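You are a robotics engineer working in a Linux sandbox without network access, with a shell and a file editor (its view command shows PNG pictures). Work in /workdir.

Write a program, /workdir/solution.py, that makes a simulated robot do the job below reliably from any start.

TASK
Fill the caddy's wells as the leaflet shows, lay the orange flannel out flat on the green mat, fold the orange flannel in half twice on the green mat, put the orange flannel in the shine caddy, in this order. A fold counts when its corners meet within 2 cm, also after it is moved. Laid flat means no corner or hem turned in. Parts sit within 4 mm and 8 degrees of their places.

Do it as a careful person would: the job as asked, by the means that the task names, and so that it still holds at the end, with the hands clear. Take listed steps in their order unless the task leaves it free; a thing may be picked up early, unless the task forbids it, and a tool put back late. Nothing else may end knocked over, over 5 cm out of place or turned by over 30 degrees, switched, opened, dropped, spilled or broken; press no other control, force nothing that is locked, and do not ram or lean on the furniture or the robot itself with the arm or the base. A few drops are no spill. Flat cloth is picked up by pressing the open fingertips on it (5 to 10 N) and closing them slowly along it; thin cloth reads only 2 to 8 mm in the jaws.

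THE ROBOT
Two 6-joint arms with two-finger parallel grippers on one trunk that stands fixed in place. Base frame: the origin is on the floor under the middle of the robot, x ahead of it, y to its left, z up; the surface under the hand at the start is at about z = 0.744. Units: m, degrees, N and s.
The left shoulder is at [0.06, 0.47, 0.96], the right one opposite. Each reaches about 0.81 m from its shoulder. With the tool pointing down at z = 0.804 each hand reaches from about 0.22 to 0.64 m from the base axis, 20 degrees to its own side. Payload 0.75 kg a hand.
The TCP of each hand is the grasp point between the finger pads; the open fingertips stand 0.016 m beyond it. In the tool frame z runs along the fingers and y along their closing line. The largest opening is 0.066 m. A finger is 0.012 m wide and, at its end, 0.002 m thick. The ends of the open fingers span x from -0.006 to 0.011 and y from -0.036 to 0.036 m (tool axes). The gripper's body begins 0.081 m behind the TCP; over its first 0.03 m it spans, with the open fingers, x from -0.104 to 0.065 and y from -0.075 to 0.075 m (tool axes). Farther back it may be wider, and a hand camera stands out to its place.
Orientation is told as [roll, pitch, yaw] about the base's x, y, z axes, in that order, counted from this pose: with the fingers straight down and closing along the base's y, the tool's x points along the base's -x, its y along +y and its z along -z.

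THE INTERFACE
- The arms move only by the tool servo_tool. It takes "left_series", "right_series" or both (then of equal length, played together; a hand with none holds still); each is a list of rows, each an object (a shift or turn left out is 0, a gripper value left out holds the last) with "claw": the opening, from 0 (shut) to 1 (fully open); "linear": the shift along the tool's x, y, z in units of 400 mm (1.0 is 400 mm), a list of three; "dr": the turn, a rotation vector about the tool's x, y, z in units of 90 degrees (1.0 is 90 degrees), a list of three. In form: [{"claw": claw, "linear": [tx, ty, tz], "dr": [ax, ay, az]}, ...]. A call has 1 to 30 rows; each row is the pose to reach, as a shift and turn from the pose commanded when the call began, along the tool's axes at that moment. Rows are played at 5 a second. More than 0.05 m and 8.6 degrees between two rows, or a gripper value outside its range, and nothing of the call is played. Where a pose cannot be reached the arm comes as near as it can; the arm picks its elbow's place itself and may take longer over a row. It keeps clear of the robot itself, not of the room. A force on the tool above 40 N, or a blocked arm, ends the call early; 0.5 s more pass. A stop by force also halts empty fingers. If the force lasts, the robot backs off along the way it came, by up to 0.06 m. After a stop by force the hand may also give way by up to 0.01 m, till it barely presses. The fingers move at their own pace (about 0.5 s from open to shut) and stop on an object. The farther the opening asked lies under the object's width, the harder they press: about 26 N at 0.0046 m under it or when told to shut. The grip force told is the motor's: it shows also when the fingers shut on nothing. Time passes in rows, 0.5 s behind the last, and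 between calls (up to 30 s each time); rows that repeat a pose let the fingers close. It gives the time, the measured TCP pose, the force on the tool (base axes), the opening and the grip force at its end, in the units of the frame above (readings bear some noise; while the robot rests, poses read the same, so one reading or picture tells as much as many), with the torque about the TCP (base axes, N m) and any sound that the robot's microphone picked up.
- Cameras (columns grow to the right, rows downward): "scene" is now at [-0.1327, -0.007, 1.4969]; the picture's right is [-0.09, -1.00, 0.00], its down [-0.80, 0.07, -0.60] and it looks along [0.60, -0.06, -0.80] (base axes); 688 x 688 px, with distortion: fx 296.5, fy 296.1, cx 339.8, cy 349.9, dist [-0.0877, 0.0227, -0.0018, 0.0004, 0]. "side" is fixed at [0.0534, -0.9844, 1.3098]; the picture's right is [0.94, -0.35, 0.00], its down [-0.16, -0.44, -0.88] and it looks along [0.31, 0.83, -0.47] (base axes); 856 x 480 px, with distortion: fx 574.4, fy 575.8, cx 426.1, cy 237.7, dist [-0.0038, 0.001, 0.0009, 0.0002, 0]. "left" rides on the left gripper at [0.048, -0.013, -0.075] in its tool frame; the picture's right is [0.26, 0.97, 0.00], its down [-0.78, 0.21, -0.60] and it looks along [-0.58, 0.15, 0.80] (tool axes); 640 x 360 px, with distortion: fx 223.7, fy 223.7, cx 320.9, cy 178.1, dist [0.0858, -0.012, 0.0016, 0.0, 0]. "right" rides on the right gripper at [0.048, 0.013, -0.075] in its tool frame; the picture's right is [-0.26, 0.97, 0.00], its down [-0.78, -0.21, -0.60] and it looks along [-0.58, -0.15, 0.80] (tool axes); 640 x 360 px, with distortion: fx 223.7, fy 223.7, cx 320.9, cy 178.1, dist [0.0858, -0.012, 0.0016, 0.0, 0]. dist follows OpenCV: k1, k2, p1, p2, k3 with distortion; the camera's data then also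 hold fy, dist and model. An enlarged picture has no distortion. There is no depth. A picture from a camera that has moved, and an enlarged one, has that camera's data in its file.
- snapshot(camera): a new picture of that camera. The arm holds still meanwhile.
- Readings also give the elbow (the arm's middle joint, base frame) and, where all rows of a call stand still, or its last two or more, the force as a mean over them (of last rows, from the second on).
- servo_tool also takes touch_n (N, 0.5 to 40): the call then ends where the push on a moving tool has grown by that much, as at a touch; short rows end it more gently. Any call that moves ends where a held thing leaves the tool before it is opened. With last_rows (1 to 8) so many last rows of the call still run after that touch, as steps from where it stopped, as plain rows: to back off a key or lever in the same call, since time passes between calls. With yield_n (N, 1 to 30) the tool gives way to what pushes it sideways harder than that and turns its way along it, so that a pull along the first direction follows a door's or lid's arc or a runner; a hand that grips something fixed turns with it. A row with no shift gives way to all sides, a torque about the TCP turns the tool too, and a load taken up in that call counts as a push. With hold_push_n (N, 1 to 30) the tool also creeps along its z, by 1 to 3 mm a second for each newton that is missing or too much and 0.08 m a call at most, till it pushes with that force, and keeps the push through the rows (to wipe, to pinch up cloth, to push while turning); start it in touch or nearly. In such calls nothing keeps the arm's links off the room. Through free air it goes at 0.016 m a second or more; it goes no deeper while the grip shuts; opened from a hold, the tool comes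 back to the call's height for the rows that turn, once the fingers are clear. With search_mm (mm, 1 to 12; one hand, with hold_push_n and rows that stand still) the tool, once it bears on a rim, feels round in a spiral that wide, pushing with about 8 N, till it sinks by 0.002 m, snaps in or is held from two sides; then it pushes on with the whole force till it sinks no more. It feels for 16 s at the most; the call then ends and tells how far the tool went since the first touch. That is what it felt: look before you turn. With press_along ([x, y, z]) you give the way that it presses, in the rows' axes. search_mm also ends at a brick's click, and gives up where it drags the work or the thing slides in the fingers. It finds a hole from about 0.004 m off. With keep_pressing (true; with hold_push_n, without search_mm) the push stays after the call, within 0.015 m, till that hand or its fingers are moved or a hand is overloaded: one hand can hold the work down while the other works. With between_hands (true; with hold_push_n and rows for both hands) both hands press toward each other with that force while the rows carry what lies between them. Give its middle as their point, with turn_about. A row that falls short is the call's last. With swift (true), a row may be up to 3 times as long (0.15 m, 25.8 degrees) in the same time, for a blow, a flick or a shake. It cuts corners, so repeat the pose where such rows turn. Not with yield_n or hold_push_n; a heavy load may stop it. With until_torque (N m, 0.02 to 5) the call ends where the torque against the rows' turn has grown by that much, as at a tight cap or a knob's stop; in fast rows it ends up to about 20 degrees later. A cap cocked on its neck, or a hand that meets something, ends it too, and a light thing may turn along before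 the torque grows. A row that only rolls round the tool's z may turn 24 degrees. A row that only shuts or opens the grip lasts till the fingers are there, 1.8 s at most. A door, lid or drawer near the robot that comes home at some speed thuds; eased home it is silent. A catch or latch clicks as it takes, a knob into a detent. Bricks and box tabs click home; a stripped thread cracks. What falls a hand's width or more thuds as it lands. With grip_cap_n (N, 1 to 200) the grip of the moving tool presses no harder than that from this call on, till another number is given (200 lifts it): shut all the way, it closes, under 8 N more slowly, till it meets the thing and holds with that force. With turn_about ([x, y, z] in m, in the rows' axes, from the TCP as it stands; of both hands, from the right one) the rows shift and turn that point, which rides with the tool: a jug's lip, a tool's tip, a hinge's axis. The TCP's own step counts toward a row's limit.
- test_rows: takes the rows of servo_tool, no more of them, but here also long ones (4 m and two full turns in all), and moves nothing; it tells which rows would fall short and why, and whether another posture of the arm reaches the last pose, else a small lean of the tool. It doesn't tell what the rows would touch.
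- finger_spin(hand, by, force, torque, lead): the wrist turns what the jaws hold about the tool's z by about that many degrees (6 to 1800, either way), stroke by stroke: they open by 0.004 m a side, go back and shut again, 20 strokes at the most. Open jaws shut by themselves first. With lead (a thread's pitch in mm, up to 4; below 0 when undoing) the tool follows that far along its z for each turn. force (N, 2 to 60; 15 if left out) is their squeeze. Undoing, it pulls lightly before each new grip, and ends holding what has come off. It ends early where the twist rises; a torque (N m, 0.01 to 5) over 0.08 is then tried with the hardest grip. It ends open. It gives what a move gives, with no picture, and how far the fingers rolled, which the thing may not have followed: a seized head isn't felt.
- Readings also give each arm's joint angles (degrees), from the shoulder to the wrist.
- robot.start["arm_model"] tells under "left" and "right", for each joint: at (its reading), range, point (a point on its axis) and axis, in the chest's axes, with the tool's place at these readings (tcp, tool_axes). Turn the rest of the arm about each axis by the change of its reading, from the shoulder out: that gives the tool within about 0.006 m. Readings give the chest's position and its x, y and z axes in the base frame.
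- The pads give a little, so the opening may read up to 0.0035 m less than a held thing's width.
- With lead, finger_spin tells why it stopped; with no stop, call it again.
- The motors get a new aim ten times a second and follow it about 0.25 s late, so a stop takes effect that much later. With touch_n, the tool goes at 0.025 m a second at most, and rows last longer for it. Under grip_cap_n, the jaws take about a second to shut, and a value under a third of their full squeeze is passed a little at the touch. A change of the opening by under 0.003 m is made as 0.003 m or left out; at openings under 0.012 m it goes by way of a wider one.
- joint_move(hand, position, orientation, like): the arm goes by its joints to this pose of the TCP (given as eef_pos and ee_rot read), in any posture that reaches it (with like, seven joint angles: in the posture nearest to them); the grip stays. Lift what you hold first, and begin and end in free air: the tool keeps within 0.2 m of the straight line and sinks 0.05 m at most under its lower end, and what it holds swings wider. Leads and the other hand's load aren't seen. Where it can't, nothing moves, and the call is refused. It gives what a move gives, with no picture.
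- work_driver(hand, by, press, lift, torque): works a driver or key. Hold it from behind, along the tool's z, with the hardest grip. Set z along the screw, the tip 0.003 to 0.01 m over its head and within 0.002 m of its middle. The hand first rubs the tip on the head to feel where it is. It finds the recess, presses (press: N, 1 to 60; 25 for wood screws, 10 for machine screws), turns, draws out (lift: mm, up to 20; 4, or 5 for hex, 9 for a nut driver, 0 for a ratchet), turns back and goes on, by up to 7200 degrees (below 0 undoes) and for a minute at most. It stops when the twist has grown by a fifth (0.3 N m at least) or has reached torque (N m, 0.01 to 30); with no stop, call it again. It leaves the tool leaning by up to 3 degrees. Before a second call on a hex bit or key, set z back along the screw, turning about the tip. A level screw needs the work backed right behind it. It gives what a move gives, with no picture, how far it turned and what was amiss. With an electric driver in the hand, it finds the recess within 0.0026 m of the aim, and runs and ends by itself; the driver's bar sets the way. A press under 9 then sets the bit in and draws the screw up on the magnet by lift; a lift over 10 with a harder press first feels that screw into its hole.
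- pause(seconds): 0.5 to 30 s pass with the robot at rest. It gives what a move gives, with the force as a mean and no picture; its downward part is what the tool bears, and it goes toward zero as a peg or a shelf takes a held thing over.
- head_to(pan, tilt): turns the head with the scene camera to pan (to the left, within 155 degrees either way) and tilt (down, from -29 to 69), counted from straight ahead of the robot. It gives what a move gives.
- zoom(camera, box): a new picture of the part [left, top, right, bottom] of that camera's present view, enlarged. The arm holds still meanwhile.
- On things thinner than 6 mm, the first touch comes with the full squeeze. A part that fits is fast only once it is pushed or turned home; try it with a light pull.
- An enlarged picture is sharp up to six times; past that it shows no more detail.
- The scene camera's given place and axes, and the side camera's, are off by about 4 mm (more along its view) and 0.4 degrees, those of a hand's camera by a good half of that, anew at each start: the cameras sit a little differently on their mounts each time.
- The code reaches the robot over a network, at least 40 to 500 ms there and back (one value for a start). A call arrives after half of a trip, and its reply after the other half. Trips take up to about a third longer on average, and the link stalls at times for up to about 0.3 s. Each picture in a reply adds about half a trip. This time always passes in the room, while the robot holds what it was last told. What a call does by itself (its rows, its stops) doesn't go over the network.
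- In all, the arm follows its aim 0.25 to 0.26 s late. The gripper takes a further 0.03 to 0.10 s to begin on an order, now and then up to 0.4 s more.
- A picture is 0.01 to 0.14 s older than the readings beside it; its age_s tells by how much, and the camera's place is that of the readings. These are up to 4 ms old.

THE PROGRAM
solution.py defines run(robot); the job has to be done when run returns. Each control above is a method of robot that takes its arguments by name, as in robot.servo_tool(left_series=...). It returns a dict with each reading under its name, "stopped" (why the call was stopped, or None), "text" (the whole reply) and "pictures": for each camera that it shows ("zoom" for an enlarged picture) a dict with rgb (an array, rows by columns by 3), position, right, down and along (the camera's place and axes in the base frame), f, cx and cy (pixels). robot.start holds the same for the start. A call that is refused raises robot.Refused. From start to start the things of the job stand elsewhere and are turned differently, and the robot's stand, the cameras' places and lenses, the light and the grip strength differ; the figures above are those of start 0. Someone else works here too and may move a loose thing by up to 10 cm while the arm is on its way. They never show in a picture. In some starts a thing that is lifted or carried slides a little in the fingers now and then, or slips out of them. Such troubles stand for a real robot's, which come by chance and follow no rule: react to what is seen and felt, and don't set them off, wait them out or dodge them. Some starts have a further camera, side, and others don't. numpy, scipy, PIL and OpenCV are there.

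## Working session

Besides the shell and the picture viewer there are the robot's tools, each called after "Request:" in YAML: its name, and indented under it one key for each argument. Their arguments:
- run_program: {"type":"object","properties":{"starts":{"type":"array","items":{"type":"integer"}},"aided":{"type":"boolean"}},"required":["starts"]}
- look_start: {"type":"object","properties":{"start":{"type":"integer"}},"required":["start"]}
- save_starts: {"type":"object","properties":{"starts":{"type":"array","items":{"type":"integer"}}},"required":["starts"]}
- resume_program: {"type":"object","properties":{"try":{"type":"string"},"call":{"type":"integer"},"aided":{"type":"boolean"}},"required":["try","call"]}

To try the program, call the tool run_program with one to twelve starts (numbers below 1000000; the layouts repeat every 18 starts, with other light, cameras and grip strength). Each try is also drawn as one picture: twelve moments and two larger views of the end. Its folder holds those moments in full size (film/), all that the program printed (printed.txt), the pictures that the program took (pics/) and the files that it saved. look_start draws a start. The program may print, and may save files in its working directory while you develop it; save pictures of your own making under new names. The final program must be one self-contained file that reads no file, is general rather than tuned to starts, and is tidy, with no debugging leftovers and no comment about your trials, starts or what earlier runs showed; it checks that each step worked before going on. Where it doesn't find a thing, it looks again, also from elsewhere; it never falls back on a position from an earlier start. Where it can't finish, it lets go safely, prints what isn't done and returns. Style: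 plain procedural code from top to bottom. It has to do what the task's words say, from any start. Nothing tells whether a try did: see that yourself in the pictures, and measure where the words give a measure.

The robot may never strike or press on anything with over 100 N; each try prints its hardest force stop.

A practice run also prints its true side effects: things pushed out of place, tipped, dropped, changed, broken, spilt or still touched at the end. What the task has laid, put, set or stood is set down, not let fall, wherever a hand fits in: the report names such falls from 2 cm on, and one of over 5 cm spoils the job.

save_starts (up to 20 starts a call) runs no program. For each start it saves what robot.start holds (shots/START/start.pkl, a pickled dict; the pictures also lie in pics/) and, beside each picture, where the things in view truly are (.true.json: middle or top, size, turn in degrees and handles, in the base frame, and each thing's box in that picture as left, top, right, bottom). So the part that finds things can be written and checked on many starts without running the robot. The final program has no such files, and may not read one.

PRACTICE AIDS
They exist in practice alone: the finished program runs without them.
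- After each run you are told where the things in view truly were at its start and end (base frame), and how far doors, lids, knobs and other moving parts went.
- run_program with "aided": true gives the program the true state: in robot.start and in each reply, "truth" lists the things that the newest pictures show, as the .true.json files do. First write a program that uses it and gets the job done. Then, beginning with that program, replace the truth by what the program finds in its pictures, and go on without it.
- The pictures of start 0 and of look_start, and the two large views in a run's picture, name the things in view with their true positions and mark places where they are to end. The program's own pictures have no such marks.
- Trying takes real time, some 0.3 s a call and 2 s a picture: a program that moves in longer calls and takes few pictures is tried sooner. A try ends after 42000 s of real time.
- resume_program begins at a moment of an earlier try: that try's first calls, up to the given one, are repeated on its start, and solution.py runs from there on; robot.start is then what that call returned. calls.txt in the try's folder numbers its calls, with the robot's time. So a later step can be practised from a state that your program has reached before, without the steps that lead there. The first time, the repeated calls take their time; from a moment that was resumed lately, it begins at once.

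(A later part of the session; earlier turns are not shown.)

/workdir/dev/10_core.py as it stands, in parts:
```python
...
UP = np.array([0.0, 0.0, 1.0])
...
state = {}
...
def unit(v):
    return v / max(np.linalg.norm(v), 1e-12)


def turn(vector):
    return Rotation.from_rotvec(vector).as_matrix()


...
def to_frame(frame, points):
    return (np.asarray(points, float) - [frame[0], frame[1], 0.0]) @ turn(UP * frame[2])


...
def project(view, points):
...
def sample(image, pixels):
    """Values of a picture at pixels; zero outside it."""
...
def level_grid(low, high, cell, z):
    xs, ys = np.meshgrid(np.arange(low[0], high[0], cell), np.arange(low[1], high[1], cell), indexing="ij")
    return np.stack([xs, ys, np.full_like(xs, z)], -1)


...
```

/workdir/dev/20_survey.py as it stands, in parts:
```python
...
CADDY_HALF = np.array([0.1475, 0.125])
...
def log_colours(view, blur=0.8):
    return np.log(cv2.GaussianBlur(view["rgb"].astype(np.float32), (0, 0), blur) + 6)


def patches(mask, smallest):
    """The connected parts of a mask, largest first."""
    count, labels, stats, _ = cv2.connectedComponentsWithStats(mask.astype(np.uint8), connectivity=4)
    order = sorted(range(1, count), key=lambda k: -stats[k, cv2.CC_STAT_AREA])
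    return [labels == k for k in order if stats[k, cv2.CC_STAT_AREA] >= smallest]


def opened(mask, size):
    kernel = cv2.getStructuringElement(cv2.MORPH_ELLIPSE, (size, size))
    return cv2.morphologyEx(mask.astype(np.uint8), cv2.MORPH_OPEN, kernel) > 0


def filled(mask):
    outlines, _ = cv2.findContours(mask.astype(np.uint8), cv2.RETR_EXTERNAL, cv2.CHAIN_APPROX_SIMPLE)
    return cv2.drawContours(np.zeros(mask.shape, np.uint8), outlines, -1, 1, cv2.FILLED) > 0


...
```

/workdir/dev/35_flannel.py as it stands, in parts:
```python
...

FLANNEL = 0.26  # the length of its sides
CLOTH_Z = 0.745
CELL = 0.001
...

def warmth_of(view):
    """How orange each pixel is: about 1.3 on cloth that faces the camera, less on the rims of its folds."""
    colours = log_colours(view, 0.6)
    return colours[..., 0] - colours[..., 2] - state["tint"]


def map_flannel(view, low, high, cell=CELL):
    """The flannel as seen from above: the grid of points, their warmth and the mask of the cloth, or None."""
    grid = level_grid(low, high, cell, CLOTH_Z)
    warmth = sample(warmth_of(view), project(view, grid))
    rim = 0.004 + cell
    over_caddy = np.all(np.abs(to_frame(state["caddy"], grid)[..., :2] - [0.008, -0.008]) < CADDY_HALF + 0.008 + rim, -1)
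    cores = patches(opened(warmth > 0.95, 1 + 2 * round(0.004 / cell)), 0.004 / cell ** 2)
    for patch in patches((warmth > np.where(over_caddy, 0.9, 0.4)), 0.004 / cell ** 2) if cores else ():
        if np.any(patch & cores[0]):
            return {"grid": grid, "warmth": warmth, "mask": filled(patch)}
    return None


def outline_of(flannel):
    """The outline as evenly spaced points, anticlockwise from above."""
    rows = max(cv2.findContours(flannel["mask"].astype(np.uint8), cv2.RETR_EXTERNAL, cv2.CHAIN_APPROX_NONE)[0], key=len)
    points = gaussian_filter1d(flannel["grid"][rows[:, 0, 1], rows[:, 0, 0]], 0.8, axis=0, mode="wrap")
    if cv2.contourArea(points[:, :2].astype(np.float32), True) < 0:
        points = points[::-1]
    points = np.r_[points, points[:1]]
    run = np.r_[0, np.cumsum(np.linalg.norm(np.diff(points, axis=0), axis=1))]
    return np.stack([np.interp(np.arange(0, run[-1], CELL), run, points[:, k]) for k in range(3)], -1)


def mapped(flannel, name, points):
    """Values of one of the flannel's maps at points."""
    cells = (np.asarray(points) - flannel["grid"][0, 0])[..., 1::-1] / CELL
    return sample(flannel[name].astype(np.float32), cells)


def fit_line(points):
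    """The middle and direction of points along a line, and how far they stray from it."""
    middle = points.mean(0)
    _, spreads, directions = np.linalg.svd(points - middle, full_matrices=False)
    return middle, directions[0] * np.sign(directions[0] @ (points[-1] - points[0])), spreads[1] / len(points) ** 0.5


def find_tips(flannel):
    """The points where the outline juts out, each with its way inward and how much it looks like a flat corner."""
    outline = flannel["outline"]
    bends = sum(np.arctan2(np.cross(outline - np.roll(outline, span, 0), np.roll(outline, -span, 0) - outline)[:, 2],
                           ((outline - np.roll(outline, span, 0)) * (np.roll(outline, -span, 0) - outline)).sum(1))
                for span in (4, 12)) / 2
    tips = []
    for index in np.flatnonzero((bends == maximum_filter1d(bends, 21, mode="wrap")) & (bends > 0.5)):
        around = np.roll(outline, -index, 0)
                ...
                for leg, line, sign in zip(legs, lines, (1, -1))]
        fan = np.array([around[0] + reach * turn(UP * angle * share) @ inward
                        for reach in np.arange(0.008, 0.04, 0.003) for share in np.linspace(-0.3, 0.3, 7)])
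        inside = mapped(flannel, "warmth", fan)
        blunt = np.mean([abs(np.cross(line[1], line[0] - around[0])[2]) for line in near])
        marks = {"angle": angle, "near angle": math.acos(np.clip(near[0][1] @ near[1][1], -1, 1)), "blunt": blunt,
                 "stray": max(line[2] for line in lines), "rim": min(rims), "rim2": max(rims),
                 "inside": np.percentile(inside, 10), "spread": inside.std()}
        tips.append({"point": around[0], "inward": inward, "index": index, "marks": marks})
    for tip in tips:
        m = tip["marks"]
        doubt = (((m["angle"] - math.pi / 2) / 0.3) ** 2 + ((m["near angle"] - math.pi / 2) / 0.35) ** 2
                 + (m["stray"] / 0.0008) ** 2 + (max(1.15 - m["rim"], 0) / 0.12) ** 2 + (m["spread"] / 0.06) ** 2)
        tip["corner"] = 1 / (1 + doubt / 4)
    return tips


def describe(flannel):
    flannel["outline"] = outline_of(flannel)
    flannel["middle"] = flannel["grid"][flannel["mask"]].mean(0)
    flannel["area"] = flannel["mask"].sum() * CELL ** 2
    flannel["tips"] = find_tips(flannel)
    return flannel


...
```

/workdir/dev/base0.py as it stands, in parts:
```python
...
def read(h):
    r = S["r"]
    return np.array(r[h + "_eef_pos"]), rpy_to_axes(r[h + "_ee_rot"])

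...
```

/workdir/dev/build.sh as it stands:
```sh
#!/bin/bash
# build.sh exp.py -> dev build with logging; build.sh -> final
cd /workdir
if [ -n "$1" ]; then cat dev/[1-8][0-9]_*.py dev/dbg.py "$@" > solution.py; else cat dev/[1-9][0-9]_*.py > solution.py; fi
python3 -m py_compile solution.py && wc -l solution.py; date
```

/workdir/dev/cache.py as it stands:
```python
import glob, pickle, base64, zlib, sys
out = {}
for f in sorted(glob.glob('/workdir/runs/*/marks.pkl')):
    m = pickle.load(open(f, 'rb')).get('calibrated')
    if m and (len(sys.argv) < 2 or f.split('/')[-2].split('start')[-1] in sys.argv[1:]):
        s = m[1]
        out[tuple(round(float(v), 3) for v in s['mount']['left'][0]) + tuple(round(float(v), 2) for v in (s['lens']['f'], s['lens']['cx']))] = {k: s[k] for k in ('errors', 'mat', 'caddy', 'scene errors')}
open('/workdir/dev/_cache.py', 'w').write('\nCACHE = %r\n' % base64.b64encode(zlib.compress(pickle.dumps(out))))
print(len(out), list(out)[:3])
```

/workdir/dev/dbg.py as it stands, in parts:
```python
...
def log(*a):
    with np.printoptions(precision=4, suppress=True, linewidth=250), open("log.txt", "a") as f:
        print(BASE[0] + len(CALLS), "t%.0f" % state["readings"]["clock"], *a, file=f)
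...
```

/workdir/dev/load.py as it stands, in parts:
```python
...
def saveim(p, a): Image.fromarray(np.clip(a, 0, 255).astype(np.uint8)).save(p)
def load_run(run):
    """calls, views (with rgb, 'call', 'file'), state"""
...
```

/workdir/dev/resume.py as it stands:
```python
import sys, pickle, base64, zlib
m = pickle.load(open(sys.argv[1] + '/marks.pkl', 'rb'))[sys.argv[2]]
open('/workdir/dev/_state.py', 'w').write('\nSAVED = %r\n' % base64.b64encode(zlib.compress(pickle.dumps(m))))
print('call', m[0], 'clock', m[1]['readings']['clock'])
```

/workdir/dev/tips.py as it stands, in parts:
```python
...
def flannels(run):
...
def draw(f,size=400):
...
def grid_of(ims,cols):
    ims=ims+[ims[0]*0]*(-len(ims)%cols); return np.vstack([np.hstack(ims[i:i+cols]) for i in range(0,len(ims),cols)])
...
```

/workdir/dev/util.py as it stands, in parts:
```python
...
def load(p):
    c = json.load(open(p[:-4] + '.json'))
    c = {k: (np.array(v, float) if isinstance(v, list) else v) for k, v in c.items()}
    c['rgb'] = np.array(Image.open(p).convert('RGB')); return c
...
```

View /workdir/pics/m.png

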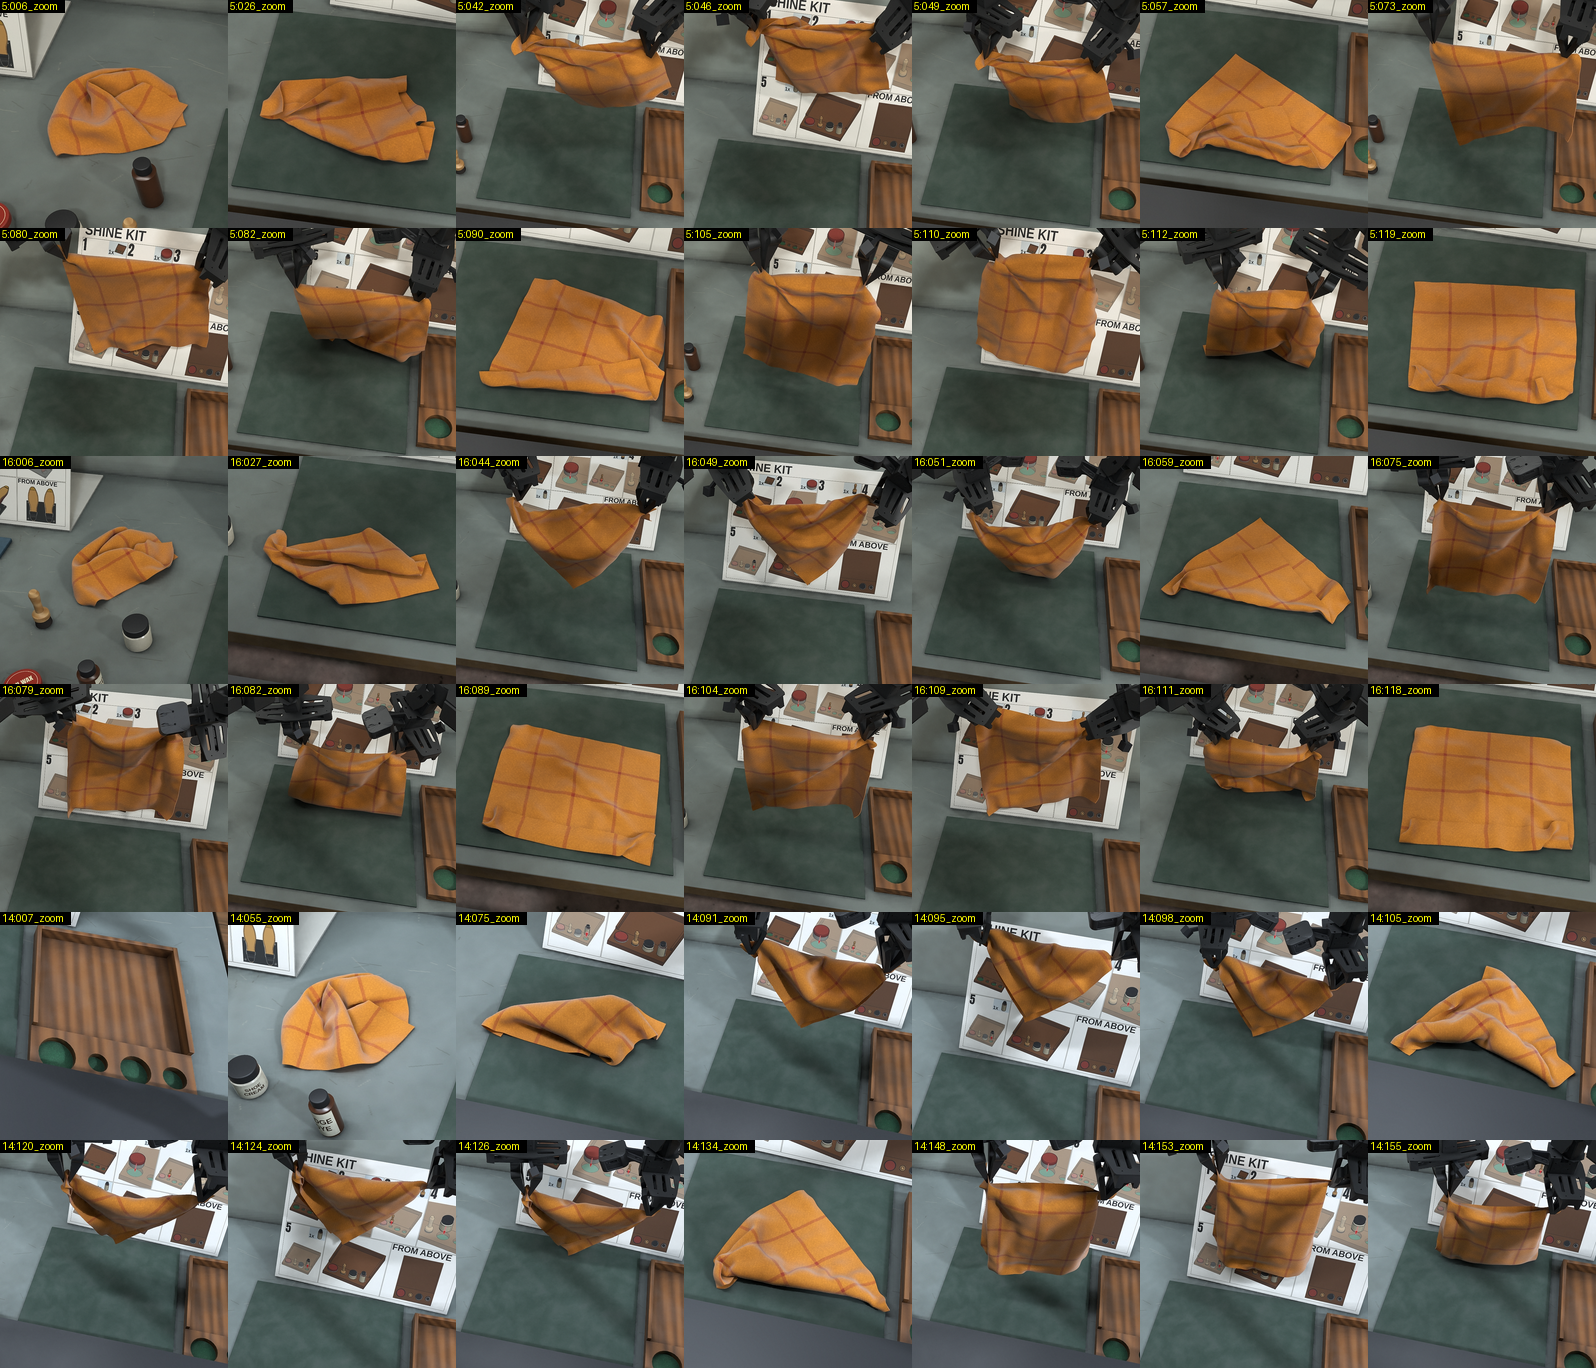

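```bash
cd /workdir
python3 - <<'E'
exec(open('dev/load.py').read())
c,v,st=load_run('runs/008_start16')
for k in (24,25,26,27,34):
    n,a,r=c[k]; print(k,n,[x for x in a if 'series' not in x],r['clock'],r['text'].split('\nclock')[0][:420],'\n')
E
cat runs/008_start16/calls.txt | sed -n '22,46p' | tr '\n' ';'
```

```text
24 servo_tool [] 55.3 clock: 55.3
left_eef_pos: [0.4478, 0.181, 0.763]
left_ee_rot: [1.4, -1.0, -70.1]
left_wrist_force: [-2.0, 2.6, 11.5]
left_ft_torque: [0.04, 0.43, 0.12]
left_grip_width: 0.0449
left_finger_force: 0.2
left_joint angles: [37.0, 41.0, 0.0, 87.0, -0.9, 50.5, -32.6]
left_elbow: [0.2531, 0.3249, 1.147]
right_eef_pos: [0.4201, -0.0478, 0.7614]
right_ee_rot: [-0.8, 0.7, 69.6]
right_wrist_force: [-5.3, -6.6, 9.2]
right_ft_torq 

25 servo_tool ['hold_push_n'] 56.5 clock: 56.5
left_eef_pos: [0.4477, 0.1811, 0.763]
left_ee_rot: [1.4, -0.9, -70.1]
left_wrist_force: [-2.1, 1.0, 8.6]
left_mean force: [-2.26, 2.32, 10.36]
left_ft_torque: [-0.16, 0.19, 0.06]
left_grip_width: 0.0449
left_finger_force: 0.4
left_joint angles: [37.0, 41.0, 0.0, 87.0, -0.9, 50.5, -32.6]
left_elbow: [0.2531, 0.3249, 1.147]
right_eef_pos: [0.4201, -0.0477, 0.7614]
right_ee_rot: [-0.8, 0.6, 69.6]
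right_wrist 

26 servo_tool ['hold_push_n'] 59.7 clock: 59.7
left_eef_pos: [0.4477, 0.1782, 0.7635]
left_ee_rot: [1.6, -1.1, -70.5]
left_wrist_force: [3.4, -2.1, 3.0]
left_mean force: [-0.24, -0.6, 9.17]
left_ft_torque: [0.08, 0.12, -0.08]
left_grip_width: 0.0125
left_finger_force: 0.1
left_joint angles: [37.3, 41.0, 0.0, 86.8, -1.0, 50.4, -32.6]
left_elbow: [0.2521, 0.323, 1.1471]
right_eef_pos: [0.4219, -0.0468, 0.7616]
right_ee_rot: [-1.2, 0.5, 69.7]
right_wrist 

27 servo_tool [] 65.4 clock: 65.4
left_eef_pos: [0.4467, 0.1779, 0.7639]
left_ee_rot: [1.5, -1.0, -70.4]
left_wrist_force: [0.4, -0.7, 1.3]
left_mean force: [0.54, -0.15, 1.6]
left_ft_torque: [-0.03, 0.06, -0.04]
left_grip_width: 0.002
left_finger_force: 3.9
left_joint angles: [37.3, 41.0, 0.0, 86.8, -0.9, 50.6, -32.6]
left_elbow: [0.2521, 0.323, 1.1471]
right_eef_pos: [0.4217, -0.0454, 0.7618]
right_ee_rot: [-1.0, 0.2, 69.6]
right_wrist_ 

34 servo_tool ['hold_push_n', 'press_along'] 74.0 clock: 74.0
left_eef_pos: [0.4619, 0.1239, 1.0668]
left_ee_rot: [4.4, -8.9, -61.0]
left_wrist_force: [13.2, -12.7, 6.5]
left_mean force: [10.08, -9.96, 5.19]
left_ft_torque: [0.11, 0.05, 0.12]
left_grip_width: 0.002
left_finger_force: 3.6
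left_joint angles: [41.2, 31.3, 0.0, 43.6, -1.1, 95.3, -19.8]
left_elbow: [0.216, 0.3339, 1.1849]
right_eef_pos: [0.4615, -0.1184, 1.0745]
right_ee_rot: [-5.5, -6.6, 76.7]
right_wri 

22 48.2 s servo_tool;23 52.7 s servo_tool;24 54.2 s servo_tool;25 55.3 s servo_tool;26 56.5 s servo_tool;27 59.7 s servo_tool;28 65.4 s servo_tool;29 66.5 s servo_tool;30 67.3 s joint_move;31 68.2 s joint_move;32 69.5 s servo_tool;33 71.9 s servo_tool;34 72.0 s zoom;35 74.0 s servo_tool;36 74.9 s joint_move;37 77.1 s servo_tool;38 77.2 s zoom;39 79.2 s servo_tool;40 79.3 s zoom;41 82.3 s servo_tool;42 84.8 s servo_tool;43 86.2 s servo_tool;44 90.7 s servo_tool;45 90.9 s snapshot;46 91.2 s zoom;
```

```bash
cd /workdir && python3 - <<'E'
exec(open('dev/load.py').read())
for s in (5,16,14):
  c,v,st=load_run('runs/008_start%d'%s)
  for k,(n,a,r) in enumerate(c):
    if 'hold_push_n' in a and 'press_along' not in a and 'claw' in a['left_series'][0]:
        print(s,k,' | '.join('%.1fs L%.4f %.0f R%.4f %.0f'%(c[j][2]['clock']-c[j-1][2]['clock'],c[j][2]['left_grip_width'],c[j][2]['left_finger_force'],c[j][2]['right_grip_width'],c[j][2]['right_finger_force']) for j in (k,k+1,k+2)), 'STOP' if r['stopped'] else '')
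c,v,st=load_run('runs/008_start16')
for k in (25,26,27,34): print(k,c[k][2]['text'].split('head pan')[-1][:500])
E
```

```text
5 10 3.6s L0.0022 29 R0.0659 0 | 0.8s L0.0022 29 R0.0659 0 | 1.0s L0.0022 29 R0.0659 0 
5 26 12.4s L0.0035 29 R0.0027 5 | 0.8s L0.0035 29 R0.0027 5 | 0.9s L0.0034 29 R0.0021 2 
5 51 3.5s L0.0019 29 R0.0019 22 | 0.8s L0.0019 29 R0.0019 22 | 1.0s L0.0019 29 R0.0019 22 
5 78 12.4s L0.0029 29 R0.0067 3 | 0.8s L0.0029 30 R0.0067 3 | 1.4s L0.0027 29 R0.0022 28 
16 10 3.6s L0.0020 33 R0.0660 0 | 0.9s L0.0020 33 R0.0660 0 | 1.2s L0.0020 33 R0.0660 0 
16 26 3.2s L0.0125 0 R0.0125 0 | 5.7s L0.0020 4 R0.0036 9 | 1.1s L0.0020 4 R0.0036 8 STOP
16 51 17.1s L0.0043 6 R0.0023 33 | 1.0s L0.0043 5 R0.0023 33 | 1.5s L0.0023 33 R0.0023 32 
16 76 7.5s L0.0046 2 R0.0063 1 | 1.0s L0.0017 33 R0.0023 32 | 1.1s L0.0017 33 R0.0020 31 STOP
14 51 7.8s L0.0052 5 R0.0660 0 | 0.9s L0.0050 5 R0.0660 0 | 1.5s L0.0022 33 R0.0660 0 
14 67 3.6s L0.0026 32 R0.0022 30 | 0.8s L0.0026 33 R0.0022 30 | 1.1s L0.0026 33 R0.0022 30 
14 92 2.5s L0.0090 31 R0.0022 33 | 0.8s L0.0090 32 R0.0022 32 | 1.0s L0.0080 28 R0.0022 33 
14 117 3.0s L0.0054 2 R0.0064 1 | 1.1s L0.0024 33 R0.0020 30 | 1.2s L0.0024 33 R0.0020 30 STOP
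25 , tilt: [8.6, 43.5]
26 , tilt: [8.6, 43.5]
stopped in row 5 (left hand): the held thing left the tool; the commanded pose is now the measured one
27 , tilt: [8.6, 43.5]
34 , tilt: [8.6, 43.5]
```

```bash
cd /workdir && python3 - <<'E'
import re
p='dev/35_flannel.py'; s=open(p).read()
s=s.replace('''cores = patches(opened(warmth > 0.95, 1 + 2 * round(0.004 / cell)), 0.004 / cell ** 2)
    for patch in patches((warmth > np.where(over_caddy, 0.9, 0.4)), 0.004 / cell ** 2) if cores else ():
        if np.any(patch & cores[0]):
            return {"grid": grid, "warmth": warmth, "mask": filled(patch)}
    return None''','''found = patches(warmth > np.where(over_caddy, 0.9, 0.4), 0.008 / cell ** 2)
    found = [patch for patch in found if np.mean(warmth[patch] > 0.95) > 0.3]
    return {"grid": grid, "warmth": warmth, "mask": filled(found[0])} if found else None''')
s=s.replace('''"index": index, "marks": marks})''','''"legs": [line[1] for line in lines], "marks": marks})''')
open(p,'w').write(s)
E
cat > dev/t15.py <<'E'
import sys; sys.argv=sys.argv[:1]
exec(open('dev/tips.py').read())
fs=[f for run in ('runs/008_start5','runs/008_start16','runs/008_start14') for f in flannels(run)]
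fs=[f for f in fs if f['open']>0.4 and f['area']>0.02]
saveim('pics/m.png',grid_of([draw(f,400) for f in fs[:8]],4))
for f in fs[:8]:
    for t in f['tips']:
        d=np.linalg.norm(f['true'][:,:2]-t['point'][:2],axis=1).min()
        if d<.015 or t['corner']>.3: print(f['view']['file'][-20:-9],'d%.0f'%(d*1e3),'%.2f'%t['corner'],np.array(list(t['marks'].values()))*[57.3,57.3,1e3,1e3,1,1,1,1])
E
python3 dev/t15.py | sed 's/\(\.[0-9][0-9]\)[0-9]*/\1/g'
```

```text
t5/pics/026 d62 0.46 [116.66 116.51   0.74    0.17   1.11   1.19   1.25   0.03]
t5/pics/026 d9 0.06 [158.64 103.57   0.21   1.54    1.01   1.32   0.58   0.38]
t5/pics/026 d3 0.10 [75.81 81.66  0.29  0.17  0.77  0.84  0.67  0.29]
t5/pics/057 d2 0.85 [84.11 79.06  0.70  0.19  1.14   1.19  1.16  0.02]
t5/pics/090 d1 0.65 [ 98.67 107.58   0.23    0.25   1.08   1.10   1.04   0.05]
t5/pics/090 d13 0.24 [94.62 77.17  1.05  1.90   1.11  1.23   1.14  0.14]
t5/pics/090 d8 0.09 [117.01 140.31   0.49   1.00   1.14   1.21   1.13   0.34]
t5/pics/119 d5 0.42 [90.67  90.10  0.77  0.25  1.01  1.27  1.00  0.12]
t5/pics/119 d1 0.66 [82.45 84.69  0.82  0.19  1.03  1.10  1.07  0.05 ]
t5/pics/119 d37 0.31 [110.22 120.60    0.74   0.42   1.12   1.24    0.93    0.13]
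16/pics/059 d63 0.36 [67.72 80.68  1.03  0.54  1.08  1.13  0.88  0.12]
16/pics/059 d2 0.43 [120.87 105.47   0.55   0.31   1.07   1.23   1.13   0.05]
16/pics/059 d5 0.59 [81.03  74.42  0.62  0.36  1.14  1.20  1.13  0.07]
16/pics/059 d6 0.08 [77.51 95.24  1.19  0.72  0.73  1.27   0.82  0.35]
16/pics/089 d49 0.60 [90.65  95.89  0.63  0.22  1.22  1.26  1.18  0.09]
16/pics/089 d5 0.08 [177.27 168.03   0.92   0.30   1.17   1.22   1.06   0.10]
16/pics/089 d1 0.44 [ 96.06 100.98   0.48   0.24   0.93   1.07   1.01   0.06]
16/pics/089 d1 0.12 [102.32 104.49   0.92   0.64    0.63   0.89   0.78   0.19 ]
16/pics/118 d13 0.21 [111.45   94.90   1.29   0.43   0.73   1.28   1.14   0.06]
16/pics/118 d3 0.13 [113.73 117.79   0.58   0.42   0.70    0.9      0.83   0.18]
16/pics/118 d31 0.60 [90.72 91.78  0.88  0.24   1.24  1.24  1.10  0.09]
14/pics/105 d2 0.52 [83.28 93.01  0.94  0.39  1.11  1.21  1.05   0.10]
14/pics/105 d4 0.21 [83.16 91.76   0.54  0.24  0.93  1.27  0.76  0.20]
14/pics/105 d4 0.31 [109.21 107.53   0.75   0.79   1.17   1.27    0.92   0.14]
```

View /workdir/pics/m.png

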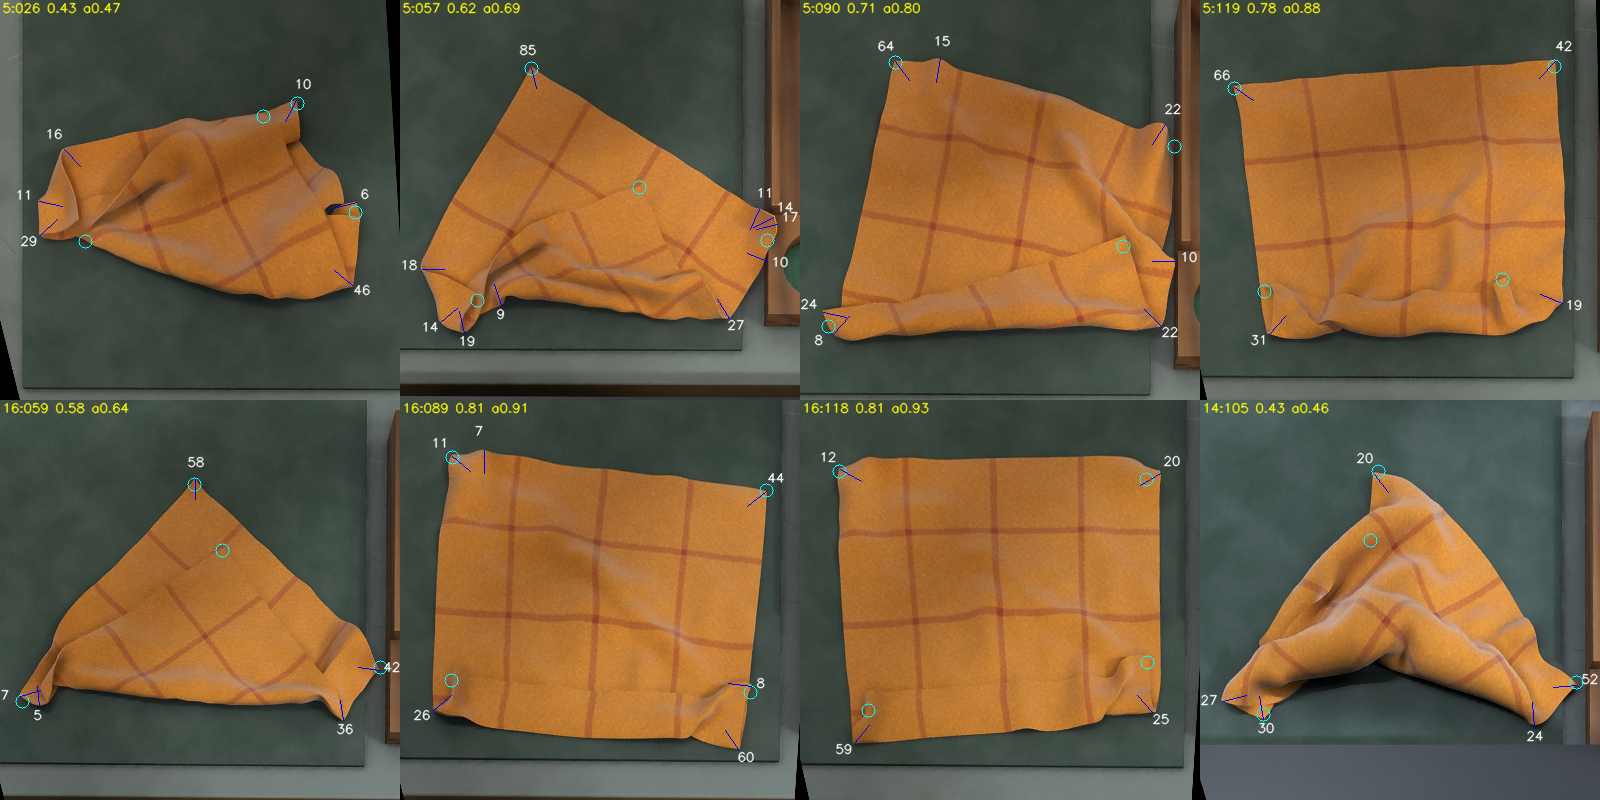

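```bash
cd /workdir && python3 - <<'E'
p='dev/35_flannel.py'; s=open(p).read()
s=s.replace('FLANNEL = 0.26  # the length of its sides','FLANNEL = 0.27  # the length of its sides\nFIRST_STRIPE = 0.06  # how far from a corner the first red stripe crosses each hem')
a=s.index('def warmth_of'); b=s.index('def outline_of')
s=s[:a]+'''def map_flannel(view, low, high, cell=CELL):
    """Maps of the flannel from above, or None. Its warmth is about 1.3 where it faces the camera, less on folds."""
    grid = level_grid(low, high, cell, CLOTH_Z)
    red, green, blue = np.moveaxis(sample(log_colours(view, 0.6), project(view, grid)), -1, 0)
    warmth = np.where(red > 0, red - blue - state["tint"], 0)
    over_caddy = np.all(np.abs(to_frame(state["caddy"], grid)[..., :2] - [0.008, -0.008]) < CADDY_HALF + 0.012 + cell, -1)
    found = patches(warmth > np.where(over_caddy, 0.9, 0.4), 0.008 / cell ** 2)
    found = [patch for patch in found if np.mean(warmth[patch] > 0.95) > 0.3]
    if not found:
        return None
    redness = red - green - 0.39 * warmth
    return {"grid": grid, "warmth": warmth, "stripes": redness - np.median(redness[found[0]]), "mask": filled(found[0])}


'''+s[b:]
a=s.index('def find_tips'); b=s.index('def describe')
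s=s[:a]+'''def first_stripe(flannel, leg, side):
    """How far along a stretch of the outline the first stripe meets it."""
    inward = side * np.cross(UP, leg[8:] - leg[:-8]) / (8 * CELL)
    redness = np.mean([mapped(flannel, "stripes", leg[4:-4] + inset * inward) for inset in (0.003, 0.005, 0.007)], 0)
    hits = np.flatnonzero((redness > 0.07) & (redness == maximum_filter1d(redness, 9)))
    return (hits[0] + 4) * CELL if len(hits) else math.inf


def find_tips(flannel):
    """The points where the outline juts out, each with its two legs and how much it looks like a flat corner."""
    outline = flannel["outline"]
    bends = sum(np.arctan2(np.cross(outline - np.roll(outline, span, 0), np.roll(outline, -span, 0) - outline)[:, 2],
                           ((outline - np.roll(outline, span, 0)) * (np.roll(outline, -span, 0) - outline)).sum(1))
                for span in (4, 10, 20)) / 3
    tips = []
    for index in np.flatnonzero((bends == maximum_filter1d(bends, 41, mode="wrap")) & (bends > 0.5)):
        around = np.roll(outline, -index, 0)
        legs = [around[:85], np.r_[around[:1], around[:-85:-1]]]
        lines = [fit_line(leg[3:40]) for leg in legs]
        inward = unit(np.cross(UP, lines[0][1] - lines[1][1]))
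        angle = math.acos(np.clip(lines[0][1] @ lines[1][1], -1, 1))
        fan = np.array([around[0] + reach * turn(UP * angle * share) @ inward
                        for reach in np.arange(0.008, 0.04, 0.003) for share in np.linspace(-0.3, 0.3, 7)])
        marks = {"angle": angle, "stray": max(line[2] for line in lines), "spread": mapped(flannel, "warmth", fan).std(),
                 "first": first_stripe(flannel, legs[0], 1), "second": first_stripe(flannel, legs[1], -1)}
        stripes = np.mean([1 / (1 + ((marks[k] - FIRST_STRIPE) / 0.012) ** 2) if marks[k] < 1 else 0.25
                           for k in ("first", "second")])
        shape = 1 / (1 + (((angle - math.pi / 2) / 0.3) ** 2 + (marks["stray"] / 0.001) ** 2
                          + (marks["spread"] / 0.08) ** 2) / 4)
        half = np.clip(angle, 1.4, 2.0) / 2
        tips.append({"point": around[0], "inward": inward, "legs": [turn(UP * sign * half) @ inward for sign in (-1, 1)],
                     "corner": stripes ** 2 * (0.5 + 0.5 * shape) * 0.8 + 0.2 * shape, "marks": marks})
    return tips


'''+s[b:]
open(p,'w').write(s)
E
sed -i 's/\*\[57.3,57.3,1e3,1e3,1,1,1,1\]/*[57.3,1e3,1,1e3,1e3]/' dev/t15.py; sed -i "s/^fs=\[f for f in fs if f\['open'\]>0.4 and/fs=[f for f in fs if f['open']>0.36 and/; s/fs\[:8\]\],4/fs[:15]],5/; s/draw(f,400)/draw(f,320)/; s/^for f in fs\[:8\]/for f in fs[:0]/" dev/t15.py; python3 dev/t15.py
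```

```text
(no output)
```

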